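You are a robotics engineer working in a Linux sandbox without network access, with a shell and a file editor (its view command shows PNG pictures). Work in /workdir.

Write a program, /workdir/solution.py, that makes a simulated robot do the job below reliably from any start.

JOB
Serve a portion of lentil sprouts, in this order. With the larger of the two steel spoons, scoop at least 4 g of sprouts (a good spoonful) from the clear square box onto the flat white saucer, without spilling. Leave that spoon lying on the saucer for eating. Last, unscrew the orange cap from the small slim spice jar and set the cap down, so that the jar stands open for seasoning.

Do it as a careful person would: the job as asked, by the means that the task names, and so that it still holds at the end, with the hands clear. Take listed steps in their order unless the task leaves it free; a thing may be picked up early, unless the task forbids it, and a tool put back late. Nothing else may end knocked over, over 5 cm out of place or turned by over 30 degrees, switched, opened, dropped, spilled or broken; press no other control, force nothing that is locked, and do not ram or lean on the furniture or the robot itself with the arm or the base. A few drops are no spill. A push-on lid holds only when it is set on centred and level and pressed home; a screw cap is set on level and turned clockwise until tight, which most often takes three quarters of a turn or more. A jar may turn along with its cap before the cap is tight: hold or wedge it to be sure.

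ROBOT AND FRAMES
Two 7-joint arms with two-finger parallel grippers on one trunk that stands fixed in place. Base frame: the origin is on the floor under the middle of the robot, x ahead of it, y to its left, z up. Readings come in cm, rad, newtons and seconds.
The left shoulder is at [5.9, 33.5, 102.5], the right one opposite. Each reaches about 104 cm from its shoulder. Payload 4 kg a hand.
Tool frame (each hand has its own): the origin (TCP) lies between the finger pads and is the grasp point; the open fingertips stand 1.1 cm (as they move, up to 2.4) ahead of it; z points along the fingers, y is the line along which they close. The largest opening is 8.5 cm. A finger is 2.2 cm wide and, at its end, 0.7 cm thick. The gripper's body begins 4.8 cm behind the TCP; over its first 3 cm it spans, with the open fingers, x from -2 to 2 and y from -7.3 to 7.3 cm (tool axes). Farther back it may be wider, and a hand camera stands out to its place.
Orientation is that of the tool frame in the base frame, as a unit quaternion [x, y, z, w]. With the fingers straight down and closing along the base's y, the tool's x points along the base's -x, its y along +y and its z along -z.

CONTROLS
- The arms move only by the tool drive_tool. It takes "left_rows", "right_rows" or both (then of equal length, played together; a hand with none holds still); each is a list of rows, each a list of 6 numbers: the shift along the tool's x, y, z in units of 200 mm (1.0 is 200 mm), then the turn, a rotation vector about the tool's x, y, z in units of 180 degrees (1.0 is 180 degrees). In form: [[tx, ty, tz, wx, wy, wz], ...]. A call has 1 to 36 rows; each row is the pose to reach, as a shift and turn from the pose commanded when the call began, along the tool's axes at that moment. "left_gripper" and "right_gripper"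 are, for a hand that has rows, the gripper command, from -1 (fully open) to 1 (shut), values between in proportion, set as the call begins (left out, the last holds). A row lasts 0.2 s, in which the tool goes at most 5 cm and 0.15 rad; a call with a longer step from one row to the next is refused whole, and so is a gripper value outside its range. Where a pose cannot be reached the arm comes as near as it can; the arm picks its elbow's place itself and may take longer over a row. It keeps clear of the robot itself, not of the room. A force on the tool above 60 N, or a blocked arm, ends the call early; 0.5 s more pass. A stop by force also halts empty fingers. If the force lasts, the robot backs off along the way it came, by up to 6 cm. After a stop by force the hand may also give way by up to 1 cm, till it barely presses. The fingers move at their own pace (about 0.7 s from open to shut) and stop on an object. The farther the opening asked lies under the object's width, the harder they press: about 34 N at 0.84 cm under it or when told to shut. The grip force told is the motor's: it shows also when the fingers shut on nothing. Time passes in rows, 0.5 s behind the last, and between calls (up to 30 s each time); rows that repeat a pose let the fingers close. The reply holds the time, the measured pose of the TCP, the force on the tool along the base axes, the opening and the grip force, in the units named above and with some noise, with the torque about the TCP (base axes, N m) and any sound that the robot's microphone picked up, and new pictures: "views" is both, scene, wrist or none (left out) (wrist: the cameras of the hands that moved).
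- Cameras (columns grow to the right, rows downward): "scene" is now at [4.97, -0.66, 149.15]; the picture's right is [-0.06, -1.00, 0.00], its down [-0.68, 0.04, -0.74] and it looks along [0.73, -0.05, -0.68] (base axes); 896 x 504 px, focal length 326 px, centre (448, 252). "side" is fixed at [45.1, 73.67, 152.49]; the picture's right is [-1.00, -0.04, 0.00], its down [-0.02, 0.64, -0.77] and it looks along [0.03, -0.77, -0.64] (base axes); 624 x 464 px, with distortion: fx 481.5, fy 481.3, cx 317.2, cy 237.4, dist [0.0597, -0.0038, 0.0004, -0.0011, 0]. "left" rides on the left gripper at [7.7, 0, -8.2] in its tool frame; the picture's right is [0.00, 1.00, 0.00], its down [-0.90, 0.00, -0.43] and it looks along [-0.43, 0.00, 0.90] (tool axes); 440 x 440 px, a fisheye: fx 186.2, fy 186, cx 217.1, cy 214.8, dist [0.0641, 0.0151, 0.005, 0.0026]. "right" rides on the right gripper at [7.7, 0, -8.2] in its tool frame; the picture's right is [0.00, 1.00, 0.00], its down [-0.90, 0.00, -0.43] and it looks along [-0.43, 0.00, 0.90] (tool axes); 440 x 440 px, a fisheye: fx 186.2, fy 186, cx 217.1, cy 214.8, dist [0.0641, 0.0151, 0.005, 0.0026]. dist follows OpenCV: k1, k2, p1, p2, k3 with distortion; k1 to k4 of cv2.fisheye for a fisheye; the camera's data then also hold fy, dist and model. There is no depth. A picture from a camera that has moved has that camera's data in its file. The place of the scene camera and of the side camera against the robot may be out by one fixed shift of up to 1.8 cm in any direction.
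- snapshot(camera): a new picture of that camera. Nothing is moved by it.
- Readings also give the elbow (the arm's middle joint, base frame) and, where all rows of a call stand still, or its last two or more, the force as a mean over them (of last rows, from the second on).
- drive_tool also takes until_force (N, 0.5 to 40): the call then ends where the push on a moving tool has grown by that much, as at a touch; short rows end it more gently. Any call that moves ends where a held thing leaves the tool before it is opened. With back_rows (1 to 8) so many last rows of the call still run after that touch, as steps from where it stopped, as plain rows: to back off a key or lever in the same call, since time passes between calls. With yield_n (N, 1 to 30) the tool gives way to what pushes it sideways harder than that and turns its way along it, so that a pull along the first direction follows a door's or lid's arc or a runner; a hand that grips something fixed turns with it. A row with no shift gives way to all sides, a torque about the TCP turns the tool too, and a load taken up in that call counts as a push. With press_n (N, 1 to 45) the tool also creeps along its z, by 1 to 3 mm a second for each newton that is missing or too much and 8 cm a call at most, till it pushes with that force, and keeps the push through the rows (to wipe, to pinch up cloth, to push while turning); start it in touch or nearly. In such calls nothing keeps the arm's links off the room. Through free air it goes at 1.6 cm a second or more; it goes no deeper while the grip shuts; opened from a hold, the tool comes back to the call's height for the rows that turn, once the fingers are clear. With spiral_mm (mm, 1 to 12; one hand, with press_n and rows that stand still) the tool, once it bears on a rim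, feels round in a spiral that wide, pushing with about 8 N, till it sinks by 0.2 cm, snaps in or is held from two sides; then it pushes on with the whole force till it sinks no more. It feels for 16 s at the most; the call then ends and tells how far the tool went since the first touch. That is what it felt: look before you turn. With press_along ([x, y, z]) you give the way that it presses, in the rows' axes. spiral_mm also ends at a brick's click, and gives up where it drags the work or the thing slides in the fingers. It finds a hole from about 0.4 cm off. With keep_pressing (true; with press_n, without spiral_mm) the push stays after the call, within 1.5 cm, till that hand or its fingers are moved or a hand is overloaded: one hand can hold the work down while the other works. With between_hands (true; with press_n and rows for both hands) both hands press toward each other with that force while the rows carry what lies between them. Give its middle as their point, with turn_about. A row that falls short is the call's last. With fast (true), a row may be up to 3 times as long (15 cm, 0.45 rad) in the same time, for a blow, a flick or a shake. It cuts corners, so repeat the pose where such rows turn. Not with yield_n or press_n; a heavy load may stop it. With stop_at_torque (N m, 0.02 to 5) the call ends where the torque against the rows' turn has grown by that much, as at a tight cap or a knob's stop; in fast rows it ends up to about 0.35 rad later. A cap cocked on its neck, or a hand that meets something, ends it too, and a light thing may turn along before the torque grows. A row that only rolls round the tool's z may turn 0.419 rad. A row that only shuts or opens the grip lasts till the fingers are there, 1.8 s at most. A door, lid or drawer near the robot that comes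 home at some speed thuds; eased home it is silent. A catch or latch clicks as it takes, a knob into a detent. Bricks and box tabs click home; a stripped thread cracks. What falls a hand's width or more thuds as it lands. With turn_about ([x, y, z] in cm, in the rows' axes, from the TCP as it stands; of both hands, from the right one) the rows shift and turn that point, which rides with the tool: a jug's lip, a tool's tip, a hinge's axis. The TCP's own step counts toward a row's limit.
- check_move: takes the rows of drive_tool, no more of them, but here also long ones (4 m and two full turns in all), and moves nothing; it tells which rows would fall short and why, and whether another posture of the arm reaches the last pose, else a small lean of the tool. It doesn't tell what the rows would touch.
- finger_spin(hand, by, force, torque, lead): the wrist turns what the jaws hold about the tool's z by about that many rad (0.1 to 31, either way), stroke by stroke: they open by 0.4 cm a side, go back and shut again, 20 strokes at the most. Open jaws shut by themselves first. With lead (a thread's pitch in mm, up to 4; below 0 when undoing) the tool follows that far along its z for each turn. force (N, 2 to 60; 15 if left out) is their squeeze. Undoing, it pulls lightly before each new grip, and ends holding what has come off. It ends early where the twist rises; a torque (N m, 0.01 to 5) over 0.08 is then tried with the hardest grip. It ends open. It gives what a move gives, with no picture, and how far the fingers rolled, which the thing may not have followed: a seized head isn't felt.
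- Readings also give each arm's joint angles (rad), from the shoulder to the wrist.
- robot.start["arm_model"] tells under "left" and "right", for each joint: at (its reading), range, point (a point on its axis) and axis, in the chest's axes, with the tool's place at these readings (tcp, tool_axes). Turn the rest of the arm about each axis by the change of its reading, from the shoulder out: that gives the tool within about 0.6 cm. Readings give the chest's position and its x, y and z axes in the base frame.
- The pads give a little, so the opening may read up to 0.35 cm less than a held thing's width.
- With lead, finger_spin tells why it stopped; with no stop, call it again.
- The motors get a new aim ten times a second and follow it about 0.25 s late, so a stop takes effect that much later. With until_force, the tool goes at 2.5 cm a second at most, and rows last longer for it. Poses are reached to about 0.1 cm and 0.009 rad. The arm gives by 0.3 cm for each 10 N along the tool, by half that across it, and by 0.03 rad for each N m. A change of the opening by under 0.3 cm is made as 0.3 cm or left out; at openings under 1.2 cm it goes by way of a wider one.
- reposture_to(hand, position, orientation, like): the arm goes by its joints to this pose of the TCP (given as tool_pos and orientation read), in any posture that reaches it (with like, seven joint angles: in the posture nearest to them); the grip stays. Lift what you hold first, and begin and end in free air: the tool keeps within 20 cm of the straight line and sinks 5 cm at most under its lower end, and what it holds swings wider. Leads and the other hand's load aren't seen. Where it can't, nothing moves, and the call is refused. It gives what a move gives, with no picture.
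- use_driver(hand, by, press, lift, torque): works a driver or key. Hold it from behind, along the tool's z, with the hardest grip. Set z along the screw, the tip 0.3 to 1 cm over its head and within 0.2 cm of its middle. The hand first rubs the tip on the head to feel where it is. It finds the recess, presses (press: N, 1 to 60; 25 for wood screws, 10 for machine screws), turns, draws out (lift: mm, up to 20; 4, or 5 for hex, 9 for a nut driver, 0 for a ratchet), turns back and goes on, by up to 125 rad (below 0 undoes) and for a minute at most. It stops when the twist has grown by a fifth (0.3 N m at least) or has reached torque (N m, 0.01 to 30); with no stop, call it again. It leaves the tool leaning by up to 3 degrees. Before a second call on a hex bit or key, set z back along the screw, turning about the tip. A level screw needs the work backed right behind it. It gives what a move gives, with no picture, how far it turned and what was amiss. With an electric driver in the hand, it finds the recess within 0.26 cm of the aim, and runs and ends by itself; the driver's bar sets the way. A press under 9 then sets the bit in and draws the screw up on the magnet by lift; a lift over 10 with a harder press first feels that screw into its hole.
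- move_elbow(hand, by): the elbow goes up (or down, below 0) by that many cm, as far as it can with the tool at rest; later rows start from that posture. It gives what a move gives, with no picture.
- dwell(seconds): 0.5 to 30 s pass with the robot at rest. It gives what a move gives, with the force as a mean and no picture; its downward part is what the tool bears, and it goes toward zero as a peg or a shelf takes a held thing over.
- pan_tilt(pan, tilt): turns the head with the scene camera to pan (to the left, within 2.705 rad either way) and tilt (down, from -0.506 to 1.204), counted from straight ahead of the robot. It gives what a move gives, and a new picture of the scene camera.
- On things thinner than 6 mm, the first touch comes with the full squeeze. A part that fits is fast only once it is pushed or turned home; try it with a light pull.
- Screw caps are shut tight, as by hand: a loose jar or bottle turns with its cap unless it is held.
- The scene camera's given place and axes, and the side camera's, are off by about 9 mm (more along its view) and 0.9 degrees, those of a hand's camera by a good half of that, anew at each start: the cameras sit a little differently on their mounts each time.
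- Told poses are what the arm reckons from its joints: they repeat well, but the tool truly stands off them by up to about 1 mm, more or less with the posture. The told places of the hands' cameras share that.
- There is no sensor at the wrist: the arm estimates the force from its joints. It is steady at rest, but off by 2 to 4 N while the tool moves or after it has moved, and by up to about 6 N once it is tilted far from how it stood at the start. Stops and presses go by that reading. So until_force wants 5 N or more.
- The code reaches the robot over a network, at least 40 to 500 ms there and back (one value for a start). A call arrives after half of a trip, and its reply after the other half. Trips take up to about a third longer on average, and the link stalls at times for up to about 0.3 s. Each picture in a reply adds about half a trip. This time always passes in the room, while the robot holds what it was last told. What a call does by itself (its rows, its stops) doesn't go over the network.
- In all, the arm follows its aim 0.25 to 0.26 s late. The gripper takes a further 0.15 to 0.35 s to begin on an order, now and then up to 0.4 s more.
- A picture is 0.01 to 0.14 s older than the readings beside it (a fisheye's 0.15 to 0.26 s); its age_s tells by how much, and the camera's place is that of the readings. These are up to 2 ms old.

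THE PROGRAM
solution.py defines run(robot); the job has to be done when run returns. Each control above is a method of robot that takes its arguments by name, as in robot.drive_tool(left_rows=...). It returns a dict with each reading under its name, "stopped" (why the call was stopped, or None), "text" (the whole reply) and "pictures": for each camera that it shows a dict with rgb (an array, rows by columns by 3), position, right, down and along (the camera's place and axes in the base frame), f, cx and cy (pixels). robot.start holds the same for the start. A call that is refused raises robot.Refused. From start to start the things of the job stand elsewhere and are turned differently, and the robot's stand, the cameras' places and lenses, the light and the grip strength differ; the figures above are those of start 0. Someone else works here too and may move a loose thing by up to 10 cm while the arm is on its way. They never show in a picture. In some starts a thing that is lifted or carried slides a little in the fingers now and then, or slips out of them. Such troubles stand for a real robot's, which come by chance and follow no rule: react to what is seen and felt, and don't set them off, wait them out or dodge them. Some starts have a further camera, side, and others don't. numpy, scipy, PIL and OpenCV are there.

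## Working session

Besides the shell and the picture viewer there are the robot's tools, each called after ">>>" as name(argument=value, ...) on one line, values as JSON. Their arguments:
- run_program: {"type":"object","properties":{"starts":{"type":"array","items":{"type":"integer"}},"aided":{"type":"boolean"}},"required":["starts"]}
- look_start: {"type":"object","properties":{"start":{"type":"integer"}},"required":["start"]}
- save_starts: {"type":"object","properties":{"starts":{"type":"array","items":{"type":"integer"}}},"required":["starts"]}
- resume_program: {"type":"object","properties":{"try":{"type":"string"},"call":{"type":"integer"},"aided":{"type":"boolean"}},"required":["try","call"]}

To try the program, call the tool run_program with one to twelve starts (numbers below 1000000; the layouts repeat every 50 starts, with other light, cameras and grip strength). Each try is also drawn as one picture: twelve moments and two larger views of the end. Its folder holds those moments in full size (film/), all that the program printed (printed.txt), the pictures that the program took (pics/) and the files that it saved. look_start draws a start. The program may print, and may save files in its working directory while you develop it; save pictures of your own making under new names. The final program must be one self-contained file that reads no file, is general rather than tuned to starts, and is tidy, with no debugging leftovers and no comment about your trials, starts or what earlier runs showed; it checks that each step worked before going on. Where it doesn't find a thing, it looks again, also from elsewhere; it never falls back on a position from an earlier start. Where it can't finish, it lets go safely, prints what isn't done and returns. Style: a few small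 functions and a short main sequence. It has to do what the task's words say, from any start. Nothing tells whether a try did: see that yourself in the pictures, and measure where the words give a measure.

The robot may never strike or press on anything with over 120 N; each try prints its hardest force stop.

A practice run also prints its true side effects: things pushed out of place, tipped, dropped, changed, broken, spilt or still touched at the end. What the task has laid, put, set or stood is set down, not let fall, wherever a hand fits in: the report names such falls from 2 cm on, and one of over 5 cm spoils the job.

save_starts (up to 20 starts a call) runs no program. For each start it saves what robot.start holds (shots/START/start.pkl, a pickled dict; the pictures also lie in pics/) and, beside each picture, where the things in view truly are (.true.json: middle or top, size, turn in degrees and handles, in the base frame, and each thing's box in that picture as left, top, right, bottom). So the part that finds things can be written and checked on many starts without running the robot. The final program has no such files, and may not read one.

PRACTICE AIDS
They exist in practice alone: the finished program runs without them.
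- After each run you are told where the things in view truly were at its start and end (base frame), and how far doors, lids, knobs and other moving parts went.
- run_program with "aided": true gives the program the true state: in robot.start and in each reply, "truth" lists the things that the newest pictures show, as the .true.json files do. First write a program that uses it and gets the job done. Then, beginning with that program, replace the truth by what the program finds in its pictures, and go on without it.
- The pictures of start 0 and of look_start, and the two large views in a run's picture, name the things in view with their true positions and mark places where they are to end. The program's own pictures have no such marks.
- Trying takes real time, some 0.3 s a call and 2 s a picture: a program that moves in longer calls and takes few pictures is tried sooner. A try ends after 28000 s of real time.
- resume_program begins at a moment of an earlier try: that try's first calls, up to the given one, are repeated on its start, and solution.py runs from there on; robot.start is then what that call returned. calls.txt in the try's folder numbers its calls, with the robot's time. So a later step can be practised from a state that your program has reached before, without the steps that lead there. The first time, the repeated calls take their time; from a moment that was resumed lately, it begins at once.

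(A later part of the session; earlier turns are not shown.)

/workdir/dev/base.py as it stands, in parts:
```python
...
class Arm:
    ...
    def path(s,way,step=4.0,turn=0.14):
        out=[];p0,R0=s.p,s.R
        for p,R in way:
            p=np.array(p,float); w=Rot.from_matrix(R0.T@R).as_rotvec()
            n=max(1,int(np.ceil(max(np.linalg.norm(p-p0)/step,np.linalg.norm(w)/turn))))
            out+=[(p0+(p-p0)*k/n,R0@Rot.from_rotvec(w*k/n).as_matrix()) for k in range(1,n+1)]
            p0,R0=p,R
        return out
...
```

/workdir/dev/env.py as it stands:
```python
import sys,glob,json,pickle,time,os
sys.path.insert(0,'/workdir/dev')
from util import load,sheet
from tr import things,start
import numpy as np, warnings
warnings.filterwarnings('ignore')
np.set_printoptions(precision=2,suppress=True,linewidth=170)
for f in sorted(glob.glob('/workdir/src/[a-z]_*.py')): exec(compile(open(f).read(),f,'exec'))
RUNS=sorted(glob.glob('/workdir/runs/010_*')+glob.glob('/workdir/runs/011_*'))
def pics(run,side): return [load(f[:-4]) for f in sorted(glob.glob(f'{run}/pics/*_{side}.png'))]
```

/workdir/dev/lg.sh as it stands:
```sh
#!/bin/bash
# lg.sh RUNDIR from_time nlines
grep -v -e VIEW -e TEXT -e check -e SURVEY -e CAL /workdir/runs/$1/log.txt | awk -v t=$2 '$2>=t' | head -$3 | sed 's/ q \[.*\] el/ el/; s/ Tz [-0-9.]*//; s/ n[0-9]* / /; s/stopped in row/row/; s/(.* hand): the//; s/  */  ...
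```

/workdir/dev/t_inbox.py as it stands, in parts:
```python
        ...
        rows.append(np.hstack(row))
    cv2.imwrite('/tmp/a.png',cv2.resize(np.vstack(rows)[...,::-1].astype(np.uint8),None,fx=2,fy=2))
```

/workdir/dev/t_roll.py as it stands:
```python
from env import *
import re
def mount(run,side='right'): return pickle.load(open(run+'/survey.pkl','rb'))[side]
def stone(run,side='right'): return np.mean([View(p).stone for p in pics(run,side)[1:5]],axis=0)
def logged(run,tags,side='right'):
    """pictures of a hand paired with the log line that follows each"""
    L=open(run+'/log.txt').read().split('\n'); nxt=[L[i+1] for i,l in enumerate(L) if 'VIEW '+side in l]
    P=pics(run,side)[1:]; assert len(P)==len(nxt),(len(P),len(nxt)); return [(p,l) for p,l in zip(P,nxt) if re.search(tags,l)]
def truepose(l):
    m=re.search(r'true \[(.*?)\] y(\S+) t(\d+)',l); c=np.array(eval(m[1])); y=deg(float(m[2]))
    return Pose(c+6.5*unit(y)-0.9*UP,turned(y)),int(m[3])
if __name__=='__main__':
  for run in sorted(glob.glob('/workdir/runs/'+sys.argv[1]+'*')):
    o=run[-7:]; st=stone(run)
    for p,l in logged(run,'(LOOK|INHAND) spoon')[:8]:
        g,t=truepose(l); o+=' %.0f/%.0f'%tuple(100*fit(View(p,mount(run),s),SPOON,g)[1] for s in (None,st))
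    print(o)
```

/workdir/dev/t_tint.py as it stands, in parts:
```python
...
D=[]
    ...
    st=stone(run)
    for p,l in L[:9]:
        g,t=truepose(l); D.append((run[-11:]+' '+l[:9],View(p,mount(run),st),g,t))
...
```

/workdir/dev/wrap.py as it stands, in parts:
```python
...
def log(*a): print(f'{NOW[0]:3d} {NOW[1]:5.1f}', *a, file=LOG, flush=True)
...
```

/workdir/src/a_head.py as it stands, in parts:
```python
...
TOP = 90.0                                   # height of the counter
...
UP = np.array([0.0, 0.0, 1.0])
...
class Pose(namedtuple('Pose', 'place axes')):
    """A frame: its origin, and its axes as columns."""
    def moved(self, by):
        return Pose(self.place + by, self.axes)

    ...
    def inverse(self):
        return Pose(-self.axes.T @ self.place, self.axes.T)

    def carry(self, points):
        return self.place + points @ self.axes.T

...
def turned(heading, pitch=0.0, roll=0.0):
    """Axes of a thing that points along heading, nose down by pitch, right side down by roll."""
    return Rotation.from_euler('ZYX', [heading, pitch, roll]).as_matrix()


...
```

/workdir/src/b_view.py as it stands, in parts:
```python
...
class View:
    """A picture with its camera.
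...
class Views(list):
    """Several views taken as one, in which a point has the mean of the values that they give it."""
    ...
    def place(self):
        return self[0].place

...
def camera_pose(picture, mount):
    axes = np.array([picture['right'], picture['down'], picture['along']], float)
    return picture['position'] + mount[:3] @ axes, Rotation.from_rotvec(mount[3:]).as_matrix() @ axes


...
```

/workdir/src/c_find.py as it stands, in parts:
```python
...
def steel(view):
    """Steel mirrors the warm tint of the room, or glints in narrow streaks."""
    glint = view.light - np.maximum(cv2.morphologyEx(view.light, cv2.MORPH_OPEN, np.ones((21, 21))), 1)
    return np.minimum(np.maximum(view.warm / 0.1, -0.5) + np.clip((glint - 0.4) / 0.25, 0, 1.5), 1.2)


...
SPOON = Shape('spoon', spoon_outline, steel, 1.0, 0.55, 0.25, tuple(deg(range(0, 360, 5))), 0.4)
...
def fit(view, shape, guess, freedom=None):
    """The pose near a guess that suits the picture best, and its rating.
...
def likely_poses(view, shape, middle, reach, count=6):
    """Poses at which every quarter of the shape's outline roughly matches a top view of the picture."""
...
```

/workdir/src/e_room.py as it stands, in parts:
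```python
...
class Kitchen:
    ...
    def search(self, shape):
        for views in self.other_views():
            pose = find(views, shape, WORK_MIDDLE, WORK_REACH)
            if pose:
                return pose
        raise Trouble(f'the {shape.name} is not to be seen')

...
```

>>> run_program(starts=[34,63,77,79,80,81,82,85,87,88], aided=true)

```text
start 34: the program ran to its end; ended at 306 s after 195 calls; force stops 0; side effects: none; picture: runs/024_start34/film.png
truly, at the start (base frame, cm): spoon middle [57.4, -17.0, 90.9], turned -92.0 degrees; sprout box middle [49.4, 5.6, 93.3], turned -1.0 degrees; saucer middle [50.3, 25.7, 90.9], turned -179.0 degrees; spice jar middle [74.2, 32.6, 95.0], turned 62.0 degrees; tumbler middle [62.9, 40.0, 94.6], turned -90.0 degrees; lid middle [74.2, 32.6, 99.4], turned 62.0 degrees; teaspoon middle [60.9, 50.0, 90.7], turned 10.0 degrees
truly, at the end (base frame, cm): spoon middle [45.0, 25.6, 91.8], turned 26.0 degrees; sprout box middle [49.4, 5.6, 93.3], turned -1.0 degrees; saucer middle [50.3, 25.7, 90.9], turned -179.0 degrees; spice jar middle [74.2, 32.6, 95.0], turned 62.0 degrees; tumbler middle [62.9, 40.0, 94.6], turned -90.0 degrees; lid middle [74.2, 32.6, 99.4], turned 62.0 degrees; teaspoon middle [60.9, 50.0, 90.7], turned 10.0 degrees; top counter drawer middle [57.7, 48.0, 77.8], slid to 0.0 (shut 0.0, open 47.5); bottle cap middle [83.4, 19.3, 108.6], turned -70.0 degrees; oil bottle middle [83.4, 19.3, 99.6], turned -70.0 degrees; mill head middle [71.9, 56.0, 102.1], turned to 0.0 degrees (shut 0.0, open 360.0)
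truly, parts that move: mill head turns from 0 (shut) to 360 (open) degrees: 0 at the start, 0 to 0 on the way, 0 at the end; kitchen scale tare button slides from 0 (shut) to 2 (open) mm: -0 at the start, -0 to -0 on the way, -0 at the end; top counter drawer slides from 0 (shut) to 475 (open) mm: 0 at the start, 0 to 0 on the way, 0 at the end; left bowl cupboard door turns from 0 (shut) to 108 (open) degrees: 0 at the start, 0 to 0 on the way, 0 at the end; second counter drawer slides from 0 (shut) to 475 (open) mm: 0 at the start, 0 to 0 on the way, 0 at the end
Trouble: test drop

start 63: the program ran to its end; ended at 269 s after 143 calls; force stops 0; side effects: none; picture: runs/024_start63/film.png
truly, at the start (base frame, cm): spoon middle [50.2, -8.1, 90.9], turned -171.0 degrees; sprout box middle [43.5, 7.3, 93.3], turned 174.0 degrees; saucer middle [47.7, 30.7, 90.9], turned 6.0 degrees; spice jar middle [62.9, 18.0, 95.0], turned -16.0 degrees; lid middle [62.9, 18.0, 99.4], turned -16.0 degrees; tumbler middle [59.6, 45.0, 94.6], turned -90.0 degrees; bottle cap middle [78.4, 24.3, 108.6], turned -70.0 degrees
truly, at the end (base frame, cm): spoon middle [41.7, 29.4, 91.7], turned 29.0 degrees; sprout box middle [43.5, 7.3, 93.3], turned 174.0 degrees; saucer middle [47.7, 30.7, 90.9], turned 6.0 degrees; spice jar middle [62.9, 18.0, 95.0], turned -16.0 degrees; lid middle [62.9, 18.0, 99.4], turned -16.0 degrees; tumbler middle [59.6, 45.0, 94.6], turned -90.0 degrees; teaspoon middle [57.6, 55.0, 90.7], turned 10.0 degrees; top counter drawer middle [52.7, 53.0, 77.8], slid to 0.0 (shut 0.0, open 47.5); bottle cap middle [78.4, 24.3, 108.6], turned -70.0 degrees; oil bottle middle [78.4, 24.3, 99.6], turned -70.0 degrees;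 mill head middle [68.6, 61.0, 102.1], turned to 0.0 degrees (shut 0.0, open 360.0); pepper mill middle [68.6, 61.0, 95.1], turned -90.0 degrees
truly, parts that move: mill head turns from 0 (shut) to 360 (open) degrees: 0 at the start, 0 to 0 on the way, 0 at the end; top counter drawer slides from 0 (shut) to 475 (open) mm: 0 at the start, 0 to 0 on the way, 0 at the end; kitchen scale tare button slides from 0 (shut) to 2 (open) mm: -0 at the start, -0 to -0 on the way, -0 at the end; kettle switch turns from 0 (shut) to 14 (open) degrees: 0 at the start, 0 to 0 on the way, 0 at the end; dial turns from 0 (shut) to 355 (open) degrees: 0 at the start, 0 to 0 on the way, 0 at the end; second counter drawer slides from 0 (shut) to 475 (open) mm: 0 at the start, 0 to 0 on the way, 0 at the end
Trouble: test drop

start 77: the program ran to its end; ended at 466 s after 244 calls; force stops 0; side effects: none; picture: runs/024_start77/film.png
truly, at the start (base frame, cm): spoon middle [58.5, -26.2, 90.9], turned 97.0 degrees; sprout box middle [56.0, -3.5, 93.3], turned -90.0 degrees; saucer middle [47.8, 17.8, 90.9], turned -85.0 degrees; spice jar middle [70.5, 14.0, 95.0], turned 133.0 degrees; lid middle [70.5, 14.0, 99.4], turned 133.0 degrees; tumbler middle [75.0, 38.5, 94.6], turned -90.0 degrees; kitchen scale tare button middle [68.9, -43.7, 91.9], slid to -0.0 (shut 0.0, open 0.2)
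truly, at the end (base frame, cm): spoon middle [42.6, 17.9, 91.8], turned 19.0 degrees; sprout box middle [56.0, -3.5, 93.3], turned -90.0 degrees; saucer middle [47.8, 17.8, 90.9], turned -85.0 degrees; spice jar middle [70.5, 14.0, 95.0], turned 133.0 degrees; lid middle [70.5, 14.0, 99.4], turned 133.0 degrees; tumbler middle [75.0, 38.5, 94.6], turned -90.0 degrees
truly, parts that move: kitchen scale tare button slides from 0 (shut) to 2 (open) mm: -0 at the start, -0 to -0 on the way, -0 at the end; top counter drawer slides from 0 (shut) to 475 (open) mm: 0 at the start, 0 to 0 on the way, 0 at the end; mill head turns from 0 (shut) to 360 (open) degrees: 0 at the start, 0 to 0 on the way, 0 at the end; dial turns from 0 (shut) to 355 (open) degrees: 0 at the start, 0 to 0 on the way, 0 at the end; right bowl cupboard door turns from 0 (shut) to 108 (open) degrees: 0 at the start, 0 to 0 on the way, 0 at the end
Trouble: the right hand has lost what it held
Trouble: test drop
Trouble: the right hand has lost what it held

start 79: the program ran to its end; ended at 211 s after 123 calls; force stops 0; side effects: none; picture: runs/024_start79/film.png
truly, at the start (base frame, cm): spoon middle [61.5, -14.3, 90.9], turned -71.0 degrees; sprout box middle [43.1, 3.0, 93.3], turned -90.0 degrees; saucer middle [47.0, 24.2, 90.9], turned -128.0 degrees; spice jar middle [71.5, 12.1, 95.0], turned -17.0 degrees; lid middle [71.5, 12.1, 99.4], turned -17.0 degrees; tumbler middle [62.1, 45.0, 94.6], turned -90.0 degrees; kitchen scale tare button middle [63.9, -43.7, 91.9], slid to -0.0 (shut 0.0, open 0.2); bottle cap middle [83.4, 24.3, 108.6], turned -70.0 degrees
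truly, at the end (base frame, cm): spoon middle [42.2, 23.9, 91.8], turned 25.0 degrees; sprout box middle [43.1, 3.0, 93.3], turned -90.0 degrees; saucer middle [47.0, 24.2, 90.9], turned -128.0 degrees; spice jar middle [71.5, 12.1, 95.0], turned -17.0 degrees; lid middle [71.5, 12.1, 99.4], turned -17.0 degrees; tumbler middle [62.1, 45.0, 94.6], turned -90.0 degrees; teaspoon middle [60.1, 55.0, 90.7], turned 10.0 degrees; mill head middle [71.1, 61.0, 102.1], turned to 0.0 degrees (shut 0.0, open 360.0)
truly, parts that move: kitchen scale tare button slides from 0 (shut) to 2 (open) mm: -0 at the start, -0 to -0 on the way, -0 at the end; mill head turns from 0 (shut) to 360 (open) degrees: 0 at the start, 0 to 0 on the way, 0 at the end; top counter drawer slides from 0 (shut) to 475 (open) mm: 0 at the start, 0 to 0 on the way, 0 at the end
Trouble: test drop

start 80: the program ran to its end; ended at 413 s after 250 calls; force stops 0; side effects: spoon was dropped, not set down; picture: runs/024_start80/film.png
truly, at the start (base frame, cm): spoon middle [48.5, -15.8, 90.9], turned -143.0 degrees; sprout box middle [49.2, 4.9, 93.3], turned 91.0 degrees; saucer middle [52.5, 28.2, 90.9], turned -86.0 degrees; spice jar middle [70.4, 22.6, 95.0], turned -168.0 degrees; lid middle [70.4, 22.6, 99.4], turned -168.0 degrees
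truly, at the end (base frame, cm): spoon middle [49.1, -9.4, 90.9], turned 43.0 degrees; sprout box middle [49.2, 4.9, 93.3], turned 91.0 degrees; saucer middle [52.5, 28.2, 90.9], turned -86.0 degrees; spice jar middle [70.4, 22.6, 95.0], turned -168.0 degrees
truly, parts that move: top counter drawer slides from 0 (shut) to 475 (open) mm: 0 at the start, 0 to 0 on the way, 0 at the end; mill head turns from 0 (shut) to 360 (open) degrees: 0 at the start, 0 to 0 on the way, 0 at the end; kitchen scale tare button slides from 0 (shut) to 2 (open) mm: -0 at the start, -0 to -0 on the way, -0 at the end; left bowl cupboard door turns from 0 (shut) to 108 (open) degrees: 0 at the start, 0 to 0 on the way, 0 at the end
Trouble: test drop
Trouble: the hand finds no way to the spoon
Trouble: the hand finds no way to the spoon
Trouble: the hand does not get to the spoon

start 81: the program ran to its end; ended at 209 s after 123 calls; force stops 0; side effects: none; picture: runs/024_start81/film.png
truly, at the start (base frame, cm): spoon middle [44.6, -27.9, 90.9], turned -146.0 degrees; sprout box middle [46.0, -2.2, 93.3], turned -90.0 degrees; saucer middle [45.6, 24.1, 90.9], turned -47.0 degrees; spice jar middle [72.0, 11.0, 95.0], turned -152.0 degrees; lid middle [72.0, 11.0, 99.4], turned -152.0 degrees
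truly, at the end (base frame, cm): spoon middle [40.1, 23.5, 91.8], turned 22.0 degrees; sprout box middle [46.0, -2.2, 93.3], turned -91.0 degrees; saucer middle [45.6, 24.1, 90.9], turned -47.0 degrees; spice jar middle [72.0, 11.0, 95.0], turned -152.0 degrees; tumbler middle [65.0, 39.8, 94.6], turned -90.0 degrees; lid middle [72.0, 11.0, 99.4], turned -152.0 degrees; teaspoon middle [63.0, 49.8, 90.7], turned 10.0 degrees; bottle cap middle [78.4, 29.3, 108.6], turned -70.0 degrees; oil bottle middle [78.4, 29.3, 99.6], turned -70.0 degrees; top counter drawer middle [52.7, 58.0, 77.8], slid to 0.0 (shut 0.0, open 47.5)
truly, parts that move: top counter drawer slides from 0 (shut) to 475 (open) mm: 0 at the start, 0 to 0 on the way, 0 at the end; kitchen scale tare button slides from 0 (shut) to 2 (open) mm: -0 at the start, -0 to -0 on the way, -0 at the end; mill head turns from 0 (shut) to 360 (open) degrees: 0 at the start, 0 to 0 on the way, 0 at the end; kettle switch turns from 0 (shut) to 14 (open) degrees: 0 at the start, 0 to 0 on the way, 0 at the end; dial turns from 0 (shut) to 355 (open) degrees: 0 at the start, 0 to 0 on the way, 0 at the end; kettle lid turns from 0 (shut) to 82 (open) degrees: -0 at the start, -0 to -0 on the way, -0 at the end
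Trouble: test drop

start 82: the program ran to its end; ended at 415 s after 189 calls; force stops 0; side effects: none; picture: runs/024_start82/film.png
truly, at the start (base frame, cm): spoon middle [49.4, -30.0, 90.9], turned 118.0 degrees; sprout box middle [56.0, -0.4, 93.3], turned -90.0 degrees; saucer middle [48.7, 23.4, 90.9], turned 0.0 degrees; spice jar middle [80.6, 20.0, 95.0], turned 97.0 degrees; kitchen scale tare button middle [68.9, -38.7, 91.9], slid to -0.0 (shut 0.0, open 0.2); lid middle [80.6, 20.0, 99.4], turned 97.0 degrees; tumbler middle [75.0, 41.6, 94.6], turned -90.0 degrees; kitchen scale middle [77.5, -33.2, 90.9], turned -90.0 degrees
truly, at the end (base frame, cm): spoon middle [43.7, 23.3, 91.8], turned 22.0 degrees; sprout box middle [56.0, -0.4, 93.3], turned -90.0 degrees; saucer middle [48.7, 23.4, 90.9], turned 0.0 degrees; spice jar middle [80.6, 20.0, 95.0], turned 97.0 degrees; lid middle [80.6, 20.0, 99.4], turned 97.0 degrees; tumbler middle [75.0, 41.6, 94.6], turned -90.0 degrees
truly, parts that move: kitchen scale tare button slides from 0 (shut) to 2 (open) mm: -0 at the start, -0 to -0 on the way, -0 at the end; mill head turns from 0 (shut) to 360 (open) degrees: 0 at the start, 0 to 0 on the way, 0 at the end; top counter drawer slides from 0 (shut) to 475 (open) mm: 0 at the start, 0 to 0 on the way, 0 at the end; right bowl cupboard door turns from 0 (shut) to 108 (open) degrees: 0 at the start, 0 to 0 on the way, 0 at the end
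Trouble: test drop
Trouble: the spoon is not to be seen

start 85: the program ran to its end; ended at 220 s after 123 calls; force stops 0; side effects: none; picture: runs/024_start85/film.png
truly, at the start (base frame, cm): spoon middle [37.1, -19.2, 90.9], turned -24.0 degrees; sprout box middle [46.0, -0.8, 93.3], turned -90.0 degrees; saucer middle [46.9, 21.7, 90.9], turned -163.0 degrees; spice jar middle [64.4, 1.9, 95.0], turned -23.0 degrees; lid middle [64.4, 1.9, 99.4], turned -23.0 degrees; bottle cap middle [78.4, 24.3, 108.6], turned -70.0 degrees; tumbler middle [65.0, 41.2, 94.6], turned -90.0 degrees; oil bottle middle [78.4, 24.3, 99.6], turned -70.0 degrees
truly, at the end (base frame, cm): spoon middle [41.4, 21.8, 91.8], turned 23.0 degrees; sprout box middle [46.0, -0.8, 93.3], turned -90.0 degrees; saucer middle [46.9, 21.7, 90.9], turned -163.0 degrees; spice jar middle [64.4, 1.9, 95.0], turned -23.0 degrees; lid middle [64.4, 1.9, 99.4], turned -23.0 degrees; tumbler middle [65.0, 41.2, 94.6], turned -90.0 degrees; bottle cap middle [78.4, 24.3, 108.6], turned -70.0 degrees; oil bottle middle [78.4, 24.3, 99.6], turned -70.0 degrees; teaspoon middle [63.0, 51.2, 90.7], turned 10.0 degrees; top counter drawer middle [52.7, 53.0, 77.8], slid to 0.0 (shut 0.0, open 47.5)
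truly, parts that move: top counter drawer slides from 0 (shut) to 475 (open) mm: 0 at the start, 0 to 0 on the way, 0 at the end; kitchen scale tare button slides from 0 (shut) to 2 (open) mm: -0 at the start, -0 to -0 on the way, -0 at the end; mill head turns from 0 (shut) to 360 (open) degrees: 0 at the start, 0 to 0 on the way, 0 at the end; kettle switch turns from 0 (shut) to 14 (open) degrees: 0 at the start, 0 to 0 on the way, 0 at the end; dial turns from 0 (shut) to 355 (open) degrees: 0 at the start, 0 to 0 on the way, 0 at the end
Trouble: test drop

start 87: the program ran to its end; ended at 593 s after 362 calls; force stops 0; side effects: spoon tipped; picture: runs/024_start87/film.png
truly, at the start (base frame, cm): spoon middle [45.0, -26.2, 90.9], turned 113.0 degrees; sprout box middle [50.5, 5.0, 93.3], turned -178.0 degrees; saucer middle [47.0, 24.2, 90.9], turned -1.0 degrees; spice jar middle [77.5, 6.9, 95.0], turned 150.0 degrees; tumbler middle [70.0, 43.1, 94.6], turned -90.0 degrees; lid middle [77.5, 6.9, 99.4], turned 150.0 degrees; bottle cap middle [83.4, 29.3, 108.6], turned -70.0 degrees
truly, at the end (base frame, cm): spoon middle [45.1, -13.9, 91.0], turned 32.0 degrees; sprout box middle [50.5, 5.0, 93.3], turned -178.0 degrees; saucer middle [47.0, 24.2, 90.9], turned -1.0 degrees; spice jar middle [77.5, 6.9, 95.0], turned 150.0 degrees; kitchen scale tare button middle [63.9, -38.7, 91.9], slid to -0.0 (shut 0.0, open 0.2)
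truly, parts that move: kitchen scale tare button slides from 0 (shut) to 2 (open) mm: -0 at the start, -0 to -0 on the way, -0 at the end; mill head turns from 0 (shut) to 360 (open) degrees: 0 at the start, 0 to 0 on the way, 0 at the end; top counter drawer slides from 0 (shut) to 475 (open) mm: 0 at the start, 0 to 0 on the way, 0 at the end; kettle switch turns from 0 (shut) to 14 (open) degrees: 0 at the start, 0 to 0 on the way, 0 at the end; dial turns from 0 (shut) to 355 (open) degrees: 0 at the start, 0 to 0 on the way, 0 at the end; right bowl cupboard door turns from 0 (shut) to 108 (open) degrees: 0 at the start, 0 to 0 on the way, 0 at the end
Trouble: test drop
Trouble: the right hand has lost what it held
Trouble: the hand finds no way to the spoon
Trouble: too few sprouts reach the saucer

start 88: the program ran to its end; ended at 744 s after 404 calls; force stops 0; side effects: spoon tipped; picture: runs/024_start88/film.png
truly, at the start (base frame, cm): spoon middle [45.1, -18.0, 90.9], turned 174.0 degrees; sprout box middle [50.8, -2.0, 93.3], turned 161.0 degrees; saucer middle [44.4, 24.5, 90.9], turned 99.0 degrees; spice jar middle [73.7, 21.4, 95.0], turned 153.0 degrees; kitchen scale tare button middle [63.9, -43.7, 91.9], slid to -0.0 (shut 0.0, open 0.2); kitchen scale middle [72.5, -38.2, 90.9], turned -90.0 degrees
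truly, at the end (base frame, cm): spoon middle [54.1, -21.8, 90.9], turned 40.0 degrees; sprout box middle [50.1, -1.4, 93.3], turned 157.0 degrees; saucer middle [44.4, 24.5, 90.9], turned 99.0 degrees; spice jar middle [73.7, 21.4, 95.0], turned 153.0 degrees; kitchen scale tare button middle [63.9, -43.7, 91.9], slid to -0.0 (shut 0.0, open 0.2)
truly, parts that move: kitchen scale tare button slides from 0 (shut) to 2 (open) mm: -0 at the start, -0 to -0 on the way, -0 at the end; mill head turns from 0 (shut) to 360 (open) degrees: 0 at the start, 0 to 0 on the way, 0 at the end; top counter drawer slides from 0 (shut) to 475 (open) mm: 0 at the start, 0 to 0 on the way, 0 at the end; dial turns from 0 (shut) to 355 (open) degrees: 0 at the start, 0 to 0 on the way, 0 at the end
Trouble: test drop
Trouble: too few sprouts reach the saucer
Trouble: the right hand has lost what it held
Trouble: the hand does not get to the spoon
```

```bash
cd /workdir; for d in runs/024_*; do echo "${d#*start} $(grep -m1 DROP $d/log.txt | sed 's/.*bowl//') -> $(grep 'SURVEY spoon' $d/log.txt | sed 1d | sed 's/.*true//; s/  */ /g' | tr '\n' ';' | cut -c1-200) $(grep -E 'PRE |POST|GRAMS' $d/log.txt | cut -c11- | sed 's/steel area//' | tail -4 | tr '\n' ';' | cut -c1-190) $(grep -c 'PLAN drag' $d/log.txt)"; done
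```

```text
34  [  6.53 -10.14   7.52] 1 ->  [47.5, -5.6, 90.9] y-15.0 t0 err [-0. -0.03 0. ] 0deg; GRAMS  14.3 8.6 [44.0, 28.0, 97.4] 23.0;PRE [45.2, 25.5, 91.9] 23.0 6;POST [45.0, 25.6, 91.8] 26.0 5;GRAMS  12.6 13.5 [45.0, 25.6, 91.8] 26.0; 3
63  [ 0.  0. 10.] 47 ->  [39.0, 1.9, 95.9] y47.0 t21 err [ 0.11 -0.06 0.08] -0deg; GRAMS  11.6 9.7 [41.1, 32.1, 97.0] 28.0;PRE [41.8, 29.4, 91.8] 29.0 5;POST [41.7, 29.4, 91.7] 29.0 5;GRAMS  8.1 13.6 [41.7, 29.4, 91.7] 29.0; 0
77  [  0.65 -11.88   8.94] 76 ->  [56.0, -24.5, 90.9] y85.0 t0 err [-0.03 -0.05 0. ] 0deg; [53.0, -24.0, 90.9] y74.0 t0 err [ 0. -0.11 0. ] 0deg; [52.8, -24.5, 90.9] y73.0 t4 err [-0.07 -0.2 0. ] -0deg; GRAMS  16.7 16.1 [41.4, 20.0, 96.7] 19.0;PRE [42.6, 17.9, 91.8] 19.0 6;POST [42.6, 17.9, 91.8] 19.0 5;GRAMS  11.0 17.6 [42.6, 17.9, 91.8] 19.0; 0
79  [ 8.08 -6.03  8.28] 16 ->  [42.0, -3.6, 95.9] y26.0 t18 err [-0.24 -0.13 0.07] 0deg; GRAMS  14.7 9.7 [41.0, 26.2, 97.3] 26.0;PRE [42.3, 23.9, 91.9] 25.0 6;POST [42.2, 23.9, 91.8] 25.0 6;GRAMS  11.4 15.7 [42.2, 23.9, 91.8] 25.0; 0
80  [  6.6  -10.11   9.4 ] 29 ->  [49.2, -9.5, 90.9] y43.0 t17 err [-0.11 -0.12 0. ] -0deg; [49.1, -9.3, 90.9] y43.0 t0 err [-0.07 -0.05 0. ] 1deg; [49.1, -9.3, 90.9] y43.0 t0 err [-0.07 -0.07 0. ] 1deg;  0
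81  [ 1.51 -2.93  9.15] 27 ->  [41.4, -6.0, 95.8] y33.0 t20 err [-0.16 -0.12 0.07] 0deg; GRAMS  16.8 11.8 [39.0, 26.2, 96.3] 23.0;PRE [40.1, 23.5, 91.8] 22.0 7;POST [40.1, 23.5, 91.8] 22.0 4;GRAMS  5.3 16.8 [40.1, 23.5, 91.8] 22.0; 0
82  [-2.72 -6.06  8.55] 63 ->  [50.4, -9.2, 96.6] y54.0 t22 err [-0.14 -0.09 0.01] -1deg; GRAMS  12.0 8.4 [42.3, 25.6, 97.3] 22.0;PRE [43.7, 23.3, 91.9] 22.0 6;POST [43.7, 23.3, 91.8] 22.0 5;GRAMS  9.0 13.3 [43.7, 23.3, 91.8] 22.0; 0
85  [-2.68 -2.25  6.65] 40 ->  [39.0, -5.5, 96.2] y43.0 t19 err [-0.11 -0.24 -0.07] 0deg; GRAMS  13.7 10.1 [40.1, 23.9, 97.5] 20.0;PRE [41.9, 21.7, 92.0] 21.0 6;POST [41.4, 21.8, 91.8] 23.0 5;GRAMS  10.0 16.1 [41.4, 21.8, 91.8] 23.0; 0
87  [ -4.21 -11.67   8.63] 80 ->  [46.8, -17.2, 90.9] y42.0 t0 err [ 0.05 -0.27 0. ] 0deg; [46.2, -13.0, 91.0] y32.0 t177 err [ 0.26 -0.05 -0.1 ] -4deg; [46.3, -13.1, 91.0] y33.0 t177 err [ 0.38 0.03 -0.1 ] -4deg; GRAMS  0.2 11.5 [40.3, 26.1, 97.1] 24.0;GRAMS  0.4 12.3 [40.1, 26.0, 97.3] 24.0;GRAMS  0.2 13.6 [39.7, 25.8, 97.0] 24.0;GRAMS  0.1 13.5 [39.8, 25.9, 97.3] 24.0; 5
88  [  4.83 -12.07   9.27] 22 ->  [48.5, -17.1, 91.0] y4.0 t177 err [ 0.37 0.04 -0.1 ] -1deg; [52.2, -17.7, 90.9] y-116.0 t178 err [0.29 0.41 0. ] 0deg; [52.6, -17.8, 90.9] y-122.0 t178 err [0.28 0.38 0. ] 0deg; GRAMS  0.1 12.2 [38.5, 26.7, 97.1] 28.0;GRAMS  0.2 11.1 [37.8, 26.3, 96.6] 28.0;GRAMS  2.1 13.4 [37.5, 26.1, 97.2] 27.0;GRAMS  1.7 12.4 [36.5, 25.6, 97.2] 27.0; 0
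```

```bash
cd /workdir && F='s/ q \[.*\] el/ el/; s/ Tz [-0-9.]*//; s/ n[0-9]* / /; s/  */ /g'; t=$(grep -m1 'PLAN drag' runs/024_start34/log.txt | awk '{print $2}'); dev/lg.sh 024_start34 $t 12 130;  grep -E 'drag|PRESSED|LOOK spoon' runs/024_start34/log.txt | sed "$F" | tail -14 | cut -c1-110; echo 87; grep -E 'drag|PRESSED|TROUBLE|PLAN spoon|DROP' runs/024_start87/log.txt | sed "$F" | cut -c1-100 | sed -n '5,20p'; echo 80; grep -E 'drag|PRESSED|TROUBLE|PLAN spoon|DROP|LOOK' runs/024_start80/log.txt | sed "$F" | cut -c1-100 | sed -n '12,26p'
```

```text
 77 133.4 INHAND spoon true [47.5, -5.6, 90.9] y-15.0 t0 err [1.08 3.91 3.64] r0.14 shift [-0.14 -0.75 -0.75]
 77 133.4 TROUBLE the hand finds no way to take the spoon
 77 133.4 PLAN drag [-11. -0.97 2.63] [-0. 0.48 -0.88] -90 [-0. -6. 0.]
 78 156.9 go r 19 [ 42.88 -5.42 101.62] w 0.0 F [-1. 0. -1.] el 143 
 79 156.9 LOOK spoon off 0.2 true [47.5, -5.6, 90.9] y-15.0 t0 err [-0.05 0.09 0. ] 1deg r0.86 
 80 158.5 go r 5 [42.78 -5.31 95.1 ] w 0.0 F [-0. 0. 0.] el 141 
 81 158.5 LOOK spoon off 0.1 true [47.5, -5.6, 90.9] y-15.0 t0 err [-0.03 0.04 0. ] 1deg r0.39 
 82 160.5 go r 3 [42.82 -5.4 95.12] w 0.0 F [-0. 1. -0.] el 141 
 83 162.7 go r 8 [42.76 -5.45 93.06] w 0.0 F [-0. 0. 2.] el 141 
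 84 165.0 go r 9 [ 42.82 -11.39 93.03] w 0.0 F [-0. -0. -1.] el 141 
 85 165.9 go r 2 [ 42.85 -11.41 95.1 ] w 0.0 F [-2. -0. -1.] el 142 
 86 167.1 go r 3 [ 42.83 -11.4 95.08] w 0.0 F [-2. -0. -1.] el 142 
102 193.4 LOOK spoon off 5.9 true [47.6, -6.4, 90.9] y-13.0 t17 err [-0.13 0.4 0. ] -5deg r0.49 
102 193.4 PLAN drag [-11. -0.44 2.58] [-0. 0.25 -0.97] -90 [-0. -6. 0.]
104 199.3 LOOK spoon off 0.9 true [47.6, -6.4, 90.9] y-13.0 t17 err [-0.07 0.06 0. ] -1deg r0.70 
106 201.0 LOOK spoon off 0.2 true [47.6, -6.4, 90.9] y-13.0 t17 err [-0.28 0.09 0. ] -1deg r0.62 
111 209.5 PRESSED
114 214.8 LOOK spoon off 5.9 true [47.6, -6.4, 90.9] y-13.0 t17 err [-0.16 -0.07 0. ] -1deg r0.60 
116 217.2 LOOK spoon off 0.2 true [47.6, -6.4, 90.9] y-13.0 t17 err [-0.03 0.01 0. ] -1deg r0.83 
118 218.8 LOOK spoon off 0.1 true [47.6, -6.4, 90.9] y-13.0 t17 err [-0.03 -0.07 0. ] -1deg r0.93 
123 225.7 PRESSED
125 226.8 LOOK spoon off 0.3 true [47.7, -6.2, 90.9] y-13.0 t0 err [-0.22 -0.07 0. ] 0deg r0.89 
135 241.6 LOOK spoon off 0.2 true [51.8, -15.2, 90.9] y-6.0 t0 err [-0.07 0.09 0. ] -0deg r0.98 
137 243.3 LOOK spoon off 0.2 true [51.8, -15.2, 90.9] y-6.0 t0 err [-0.14 0. 0. ] -1deg r0.85 
142 250.5 PRESSED
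144 251.6 LOOK spoon off 0.3 true [51.8, -15.2, 90.9] y-6.0 t4 err [-0.3 -0.08 0. ] 0deg r0.77 
87
 77 133.0 PLAN spoon [-10.97 0. 2.63] [ 0.48 -0. -0.88] None
 86 165.9 PRESSED
 89 169.4 TROUBLE the hand finds no way to take the spoon
 89 169.4 PLAN drag [-8.5 -0. 2.38] [ 0. 0. -1.] 150 [ 5.8 -1.55 0. ]
 91 172.6 PLAN drag [-8.5 0. 2.38] [-0. -0. -1.] -60 [ 5.8 -1.55 0. ]
100 184.6 PRESSED
101 186.0 PLAN spoon [-10.97 0. 2.63] [ 0.48 -0. -0.88] None
110 198.1 PRESSED
116 205.7 TROUBLE the right hand has lost what it held
150 253.6 PLAN spoon [-10.97 0. 2.63] [ 0.48 -0. -0.88] None
159 284.2 PRESSED
162 287.9 TROUBLE the hand finds no way to take the spoon
162 287.9 PLAN drag [-8.5 -0. 2.38] [ 0. 0. -1.] 150 [6. 0. 0.]
164 290.9 PLAN drag [-8.5 0. 2.38] [-0. -0. -1.] -60 [ 5.2 -3. 0. ]
170 298.1 PLAN drag [-8.5 0. 2.38] [-0. -0. -1.] -30 [ 5.8 -1.55 0. ]
179 311.2 PRESSED
80
 62 113.5 TROUBLE test drop
 96 161.5 PLAN spoon [-10.97 0. 2.63] [ 0.48 -0. -0.88] None
 98 181.7 LOOK spoon off 0.2 true [49.2, -9.5, 90.9] y43.0 t17 err [-0.04 -0.04 0. ] -1deg r0.67 
100 183.3 LOOK spoon off 0.0 true [49.2, -9.5, 90.9] y43.0 t17 err [-0.02 -0.05 0. ] -1deg r0.81 
105 190.5 PRESSED
107 191.7 LOOK spoon off 6.8 true [49.1, -9.3, 90.9] y43.0 t0 err [-5.09 -4.64 0. ] -0deg r0.56 
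108 194.0 PLAN spoon [-10.97 0. 2.63] [ 0.48 -0. -0.88] None
110 195.4 LOOK spoon off inf true [49.1, -9.3, 90.9] y43.0 t0 err [-5.09 -4.64 0. ] -0deg r0.28 
111 195.4 LOOK spoon off inf true [49.1, -9.3, 90.9] y43.0 t0 err [-5.09 -4.64 0. ] -0deg r0.34 
113 198.3 LOOK spoon off inf true [49.1, -9.3, 90.9] y43.0 t0 err [-5.09 -4.64 0. ] -0deg r0.29 
118 209.1 TROUBLE the hand finds no way to take the spoon
118 209.1 TROUBLE the hand finds no way to the spoon
151 255.8 PLAN spoon [-10.97 0. 2.63] [ 0.48 -0. -0.88] None
153 277.3 LOOK spoon off inf true [49.1, -9.3, 90.9] y43.0 t0 err [-0.07 -0.05 0. ] 1deg r0.29 
154 277.3 LOOK spoon off inf true [49.1, -9.3, 90.9] y43.0 t0 err [-0.07 -0.05 0. ] 1deg r0.27 
```

```bash
cd /workdir && dev/lg.sh 024_start87 160 40 112 | grep -v 'go r [23] ' | head -27; cat > dev/t_look.py <<'E'
from t_roll import *
# t_look.py RUN t0 t1 : spoon looks with the tint
run='/workdir/runs/'+sys.argv[1]; st=stone(run); tiles=[]
for p,l in logged(run,'LOOK spoon'):
    if float(sys.argv[2])<=float(l.split()[1])<=float(sys.argv[3]) and len(tiles)<4:
        v=View(p,mount(run),st); g,t=truepose(l); print(l[:9],'at truth %.2f'%fit(v,SPOON,g)[1]); s=np.s_[30:380,60:380]
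        tiles.append(np.vstack([v.rgb[s],np.repeat(np.clip(80+140*steel(v)[s][...,None],0,255)*v.clear[s][...,None],3,2)]))
cv2.imwrite('/tmp/a.png',np.hstack(tiles)[...,::-1].astype(np.uint8))
E
cd dev; python3 t_look.py 024_start80 181 196
```

```text
 83 162.4 go r 8 [ 43.46 -20.41 93.28] w 0.0 F [2. 0. 5.] el 142 row 8 force on the tool changed by as much as w
 86 165.9 PRESSED
 88 167.1 LOOK spoon off 16.0 true [46.8, -17.2, 90.9] y42.0 t0 err [-0.9 -0.44 0. ] 166deg r0.52 
 89 169.4 go r 5 [ 43.49 -20.35 101.68] w 2.81 F [2. 2. 3.] el 142 
 89 169.4 TROUBLE the hand finds no way to take the spoon
 89 169.4 PLAN drag [-8.5 -0. 2.38] [ 0. 0. -1.] 150 [ 5.8 -1.55 0. ]
 90 172.6 go r 11 [ 47.69 -16.72 101.36] w 0.0 F [2. 2. 0.] el 140 
 91 172.6 LOOK spoon off 16.0 true [46.8, -17.2, 90.9] y42.0 t0 err [-0.07 -0.07 0. ] -1deg r0.51 
 91 172.6 PLAN drag [-8.5 0. 2.38] [-0. -0. -1.] -60 [ 5.8 -1.55 0. ]
 92 175.0 go r 4 [ 45.24 -18.57 101.33] w 0.0 F [2. 2. 1.] el 141 
 93 175.0 LOOK spoon off 0.2 true [46.8, -17.2, 90.9] y42.0 t0 err [-0.01 -0.09 0. ] 0deg r0.64 
 94 176.6 go r 5 [ 45.35 -18.59 94.87] w 0.0 F [0. 2. 0.] el 140 
 95 176.6 LOOK spoon off 0.1 true [46.8, -17.2, 90.9] y42.0 t0 err [-0.05 -0.12 0. ] 0deg r0.96 
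 97 180.1 go r 8 [ 45.33 -18.72 93.52] w 0.0 F [2. 2. 3.] el 140 row 7 force on the tool changed by as much as w
 98 182.5 go r 9 [ 51.05 -20.26 93.56] w 0.0 F [1. 0. 4.] el 137 
100 184.6 PRESSED
101 186.0 go r 4 [ 51.02 -20.22 100.95] w 0.0 F [0. 1. 1.] el 139 
101 186.0 PLAN spoon [-10.97 0. 2.63] [ 0.48 -0. -0.88] None
102 189.2 go r 13 [ 49.12 -21.81 101.61] w 2.81 F [3. 2. 1.] el 141 
103 189.2 LOOK spoon off 0.7 true [52.0, -18.6, 90.9] y44.0 t17 err [-0.03 0.01 0. ] -1deg r0.69 
104 190.8 go r 5 [ 48.6 -21.57 95.16] w 2.81 F [2. 0. 2.] el 140 
105 190.8 LOOK spoon off 0.1 true [52.0, -18.6, 90.9] y44.0 t17 err [-0. -0.01 0. ] -1deg r0.88 
107 194.4 go r 8 [ 48.72 -21.56 93.33] w 0.0 F [2. 1. 3.] el 140 row 8 force on the tool changed by as much as w
110 198.1 PRESSED
112 199.2 LOOK spoon off 0.4 true [51.8, -18.4, 90.9] y44.0 t0 err [ 0.07 -0.05 0. ] 0deg r0.54 
114 203.6 go r 6 [ 48.69 -21.6 101.6 ] w 1.09 F [2. 0. 2.] el 141 
 98 181.7 at truth 0.65
100 183.3 at truth 0.81
107 191.7 at truth 0.43
110 195.4 at truth 0.50
```

View /tmp/a.png

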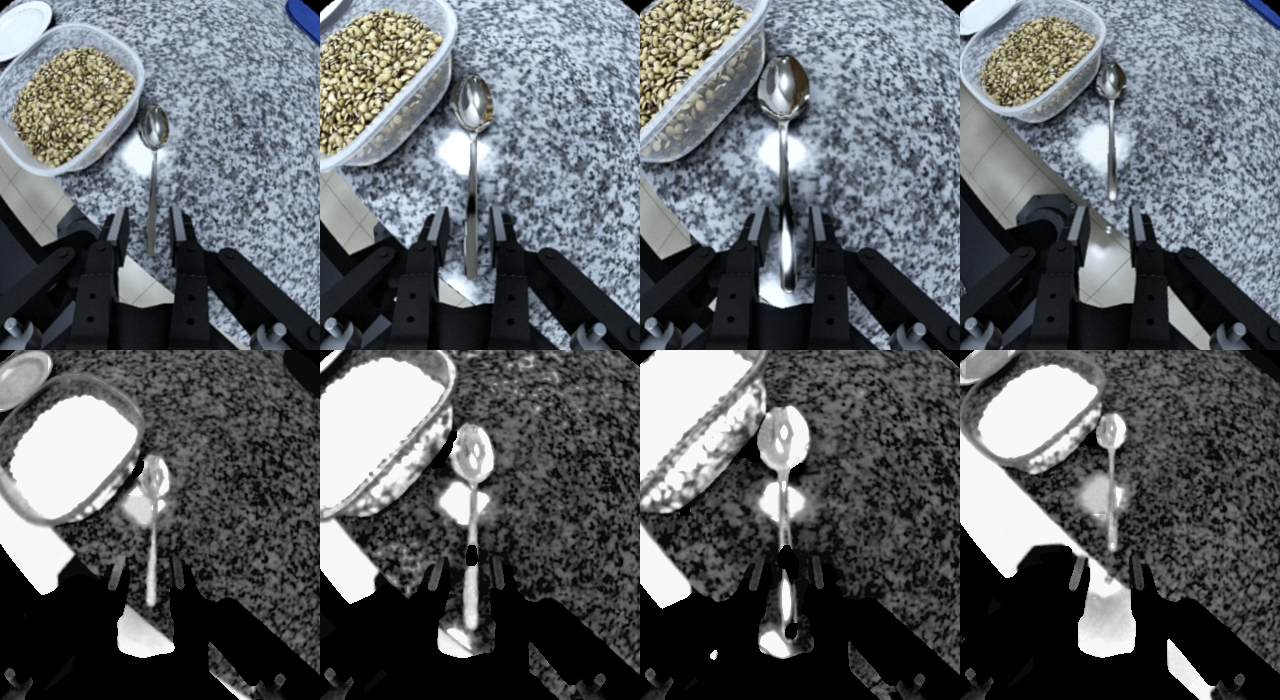

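```bash
cd /workdir && cat > dev/t_inv.py <<'E'
from t_roll import *
def surveys(run):
    L=[l for l in open(run+'/log.txt') if 'SURVEY spoon' in l]; S=[]
    for side in ('left','right'):
        P=pics(run,side)[1:]; st=stone(run,side)
        first=[k for k,p in enumerate(P) if k+3<len(P) and all(np.linalg.norm(np.subtract(P[k+j]['position'],P[j]['position']))<.5 for j in range(4))]
        S.append([[View(p,mount(run,side),st) for p in P[k:k+4]] for k in first])
    if len(S[0])==len(L)==len(S[1]): return [(a+b,l) for a,b,l in zip(*S,L)]
    return [(S[0][0]+S[1][0],L[0])]+[(a+b,l) for a,b,l in zip(S[0][1:2],S[1][1:2],L[1:2])]
OVER=Pose(1.8*UP,turned(0,0,np.pi))
if __name__=='__main__':
  S=SPOON._replace(tint=lambda vs:[steel(v) for v in vs])
  for run in sorted(glob.glob('/workdir/runs/024_*')+glob.glob('/workdir/runs/022_start1[35]')):
    for V,l in surveys(run)[:4]:
        if not re.search(r'(90\.9|91\.0)\]',l): continue
        g,t=truepose(l); p,r=fit(Views(V),S,g.moved(np.zeros(3)),[.8,.6,.8,0,.1,.05])
        print(run[-7:],'t',t,'r%.2f'%r,'bowl z %.2f end z %.2f'%tuple(p.carry(np.array([[0,0,1.3],[-15,0,.4]]))[:,2]-TOP))
E
cd dev; python3 t_inv.py
```

```text
start13 t 0 r0.67 bowl z 0.95 end z -0.09
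start13 t 17 r0.60 bowl z 0.94 end z -0.03
start13 t 17 r0.61 bowl z 1.05 end z 0.03
start13 t 4 r0.74 bowl z 1.27 end z 0.21
start15 t 0 r0.74 bowl z 1.26 end z 0.25
start15 t 14 r0.70 bowl z 1.31 end z 0.27
start34 t 0 r0.74 bowl z 1.20 end z 0.26
start34 t 0 r0.50 bowl z 1.13 end z 0.41
start63 t 0 r0.68 bowl z 1.27 end z 0.16
start77 t 0 r0.80 bowl z 1.39 end z 0.10
start77 t 0 r0.74 bowl z 1.38 end z 0.10
start77 t 0 r0.70 bowl z 1.29 end z -0.00
start77 t 4 r0.70 bowl z 1.38 end z 0.04
start79 t 0 r0.66 bowl z 1.19 end z 0.13
start80 t 0 r0.57 bowl z 1.34 end z 0.37
start80 t 17 r0.46 bowl z 1.33 end z 0.38
start80 t 0 r0.44 bowl z 1.25 end z 0.28
start80 t 0 r0.42 bowl z 1.47 end z 0.18
start81 t 0 r0.59 bowl z 1.14 end z 0.08
start82 t 0 r0.60 bowl z 1.12 end z 0.05
start85 t 0 r0.72 bowl z 1.19 end z 0.32
start87 t 0 r0.60 bowl z 1.25 end z 0.31
start87 t 0 r0.50 bowl z 1.34 end z 0.29
start87 t 177 r0.42 bowl z 0.44 end z 1.67
start87 t 177 r0.42 bowl z 0.34 end z 1.58
start88 t 0 r0.37 bowl z 0.82 end z 0.34
start88 t 177 r0.40 bowl z 0.23 end z 1.65
start88 t 178 r0.29 bowl z 0.07 end z -0.67
start88 t 178 r0.30 bowl z 0.03 end z -0.68
```

```bash
cd /workdir && cat > dev/t_tint4.py <<'E'
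from t_tint import *
from multiprocessing import Pool
def mk(k,sat,d):
    def f(v):
        broad=cv2.morphologyEx(v.light,cv2.MORPH_OPEN,np.ones((k,k)))
        glint=v.light-np.maximum(broad,1)
        t=np.minimum(np.maximum(v.warm/0.1,-0.5)+np.clip((glint-0.4)/0.25,0,1.5),1.2)
        if sat:
            glare=cv2.dilate(cv2.morphologyEx((v.rgb.max(2)>245).astype(np.uint8),cv2.MORPH_OPEN,cv2.getStructuringElement(cv2.MORPH_ELLIPSE,(sat,sat))),np.ones((d,d)))
            t=np.where(glare>0,np.nan if d%2==0 else 0,t).astype(np.float32)
        return t
    return f
VAR={'now':mk(21,0,0),'z15':mk(21,15,9),'n15':mk(21,15,10),'n19':mk(21,19,14)}
def one(i):
    tag,v,g,t=D[i]; out={}
    for name,f in VAR.items():
        im=f(v); S=SPOON._replace(tint=lambda v:im)
        r=fit(v,S,g)[1]
        F=[fit(v,S,q) for q in likely_poses(v,S,g.place,(14,14))]
        ends=np.array([[0,0,0],[-15,0,0.]])
        ok=[np.linalg.norm(p.carry(ends)-g.carry(ends),axis=1).max()<2 for p,_ in F]
        out[name]=(r,max([x for (p,x),o in zip(F,ok) if not o]+[0]),any(ok))
    return tag,out
if __name__=='__main__':
    idx=[i for i,(tag,v,g,t) in enumerate(D) if tag[:3] in('023','024') or '024' in tag or i%3==0]
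    with Pool(2) as p: R=p.map(one,idx)
    R=[r for r in R if r[1]['now'][0]>0]; print(len(R))
    for n in VAR:
        a=np.array([o[n] for _,o in R],float); m=a[:,0]-a[:,1]; k=np.argsort(m)[:6]
        print(n,'low',np.sort(a[:,0])[:6],'fp',np.sort(a[:,1])[-6:],'missed',(a[:,2]==0).sum(),'margin',[(R[i][0][8:11]+R[i][0][-6:],round(m[i],2)) for i in k])
E
cd dev; sed -i 's/for p,l in L\[:9\]/for p,l in L[:14]/' t_tint.py; time OMP_NUM_THREADS=1 python3 t_tint4.py | sed 's/np.float64//g'
```

```text
215
now low [0.21 0.22 0.27 0.28 0.3  0.32] fp [0.49 0.49 0.55 0.57 0.64 0.83] missed 4 margin [('t80 191.7', (-0.12)), ('t88 507.9', (-0.06)), ('t77 378.7', (-0.06)), ('t63 125.3', (-0.05)), ('t79  74.3', (-0.05)), ('t88 510.8', (0.01))]
z15 low [0.22 0.27 0.3  0.31 0.32 0.32] fp [0.5  0.5  0.51 0.52 0.64 0.83] missed 3 margin [('t77 378.7', (-0.09)), ('t63 125.3', (-0.05)), ('t79  74.3', (-0.05)), ('t88 510.8', (0.01)), ('t34 158.5', (0.03)), ('t88 519.0', (0.05))]
n15 low [0.   0.   0.   0.22 0.27 0.3 ] fp [0.49 0.51 0.54 0.54 0.64 0.83] missed 3 margin [('t20  70.1', (-0.28)), ('t24  63.4', (-0.26)), ('t77  86.4', (-0.25)), ('t77 378.7', (-0.07)), ('t63 125.3', (-0.05)), ('t79  74.3', (-0.05))]
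n19 low [0. 0. 0. 0. 0. 0.] fp [0.49 0.51 0.52 0.58 0.64 0.65] missed 4 margin [('t38  77.7', (-0.36)), ('t20  70.1', (-0.28)), ('t77 378.7', (-0.28)), ('t24  63.4', (-0.26)), ('t77  86.4', (-0.25)), ('t77  76.8', (-0.13))]
real	6m20.238s
user	11m39.349s
sys	0m4.285s
```

```bash
cd /workdir && cat > /tmp/x.py <<'E'
import sys; sys.path.insert(0,'/workdir/dev')
from t_tint4 import *
f=VAR['z15']; tiles=[]
for tag,v,g,t in D:
    if any(a in tag and tag.endswith(b) for a,b in (('t77','378.7'),('t63','125.3'),('t79','74.3'),('t34','158.5'))):
        im=f(v); S=SPOON._replace(tint=lambda v:im); F=sorted([fit(v,S,q) for q in likely_poses(v,S,g.place,(14,14))],key=lambda x:-x[1])
        print(tag,t,'%.2f'%fit(v,S,g)[1],[((g.inverse()@p).place[:2].round(1).tolist(),round(np.degrees((g.inverse()@p).heading)),round(r,2)) for p,r in F[:3]])
        s=np.s_[30:380,60:380]; tiles.append(np.vstack([v.rgb[s],np.repeat(np.clip(80+140*im[s][...,None],0,255)*v.clear[s][...,None],3,2)]))
cv2.imwrite('/tmp/a.png',np.hstack(tiles)[...,::-1].astype(np.uint8))
E
cd dev; python3 /tmp/x.py
```

```text
024_start34  81 158.5 0 0.38 [([0.1, 0.2], 2, 0.5), ([-2.0, 0.1], 2, 0.35), ([-0.2, 1.3], 5, 0.18)]
024_start63  57 125.3 0 0.27 [([-0.8, 0.1], 0, 0.32), ([-14.3, 0.7], 176, 0.32), ([-0.1, 0.1], 0, 0.28)]
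024_start77 181 378.7 17 0.22 [([-0.3, -0.1], 178, 0.31), ([-7.0, 7.8], 2, 0.19), ([8.1, 11.9], -168, 0.11)]
024_start79  31  74.3 0 0.35 [([0.0, 0.1], 1, 0.45), ([-11.9, -0.5], -176, 0.4), ([1.8, 0.2], 1, 0.3)]
```

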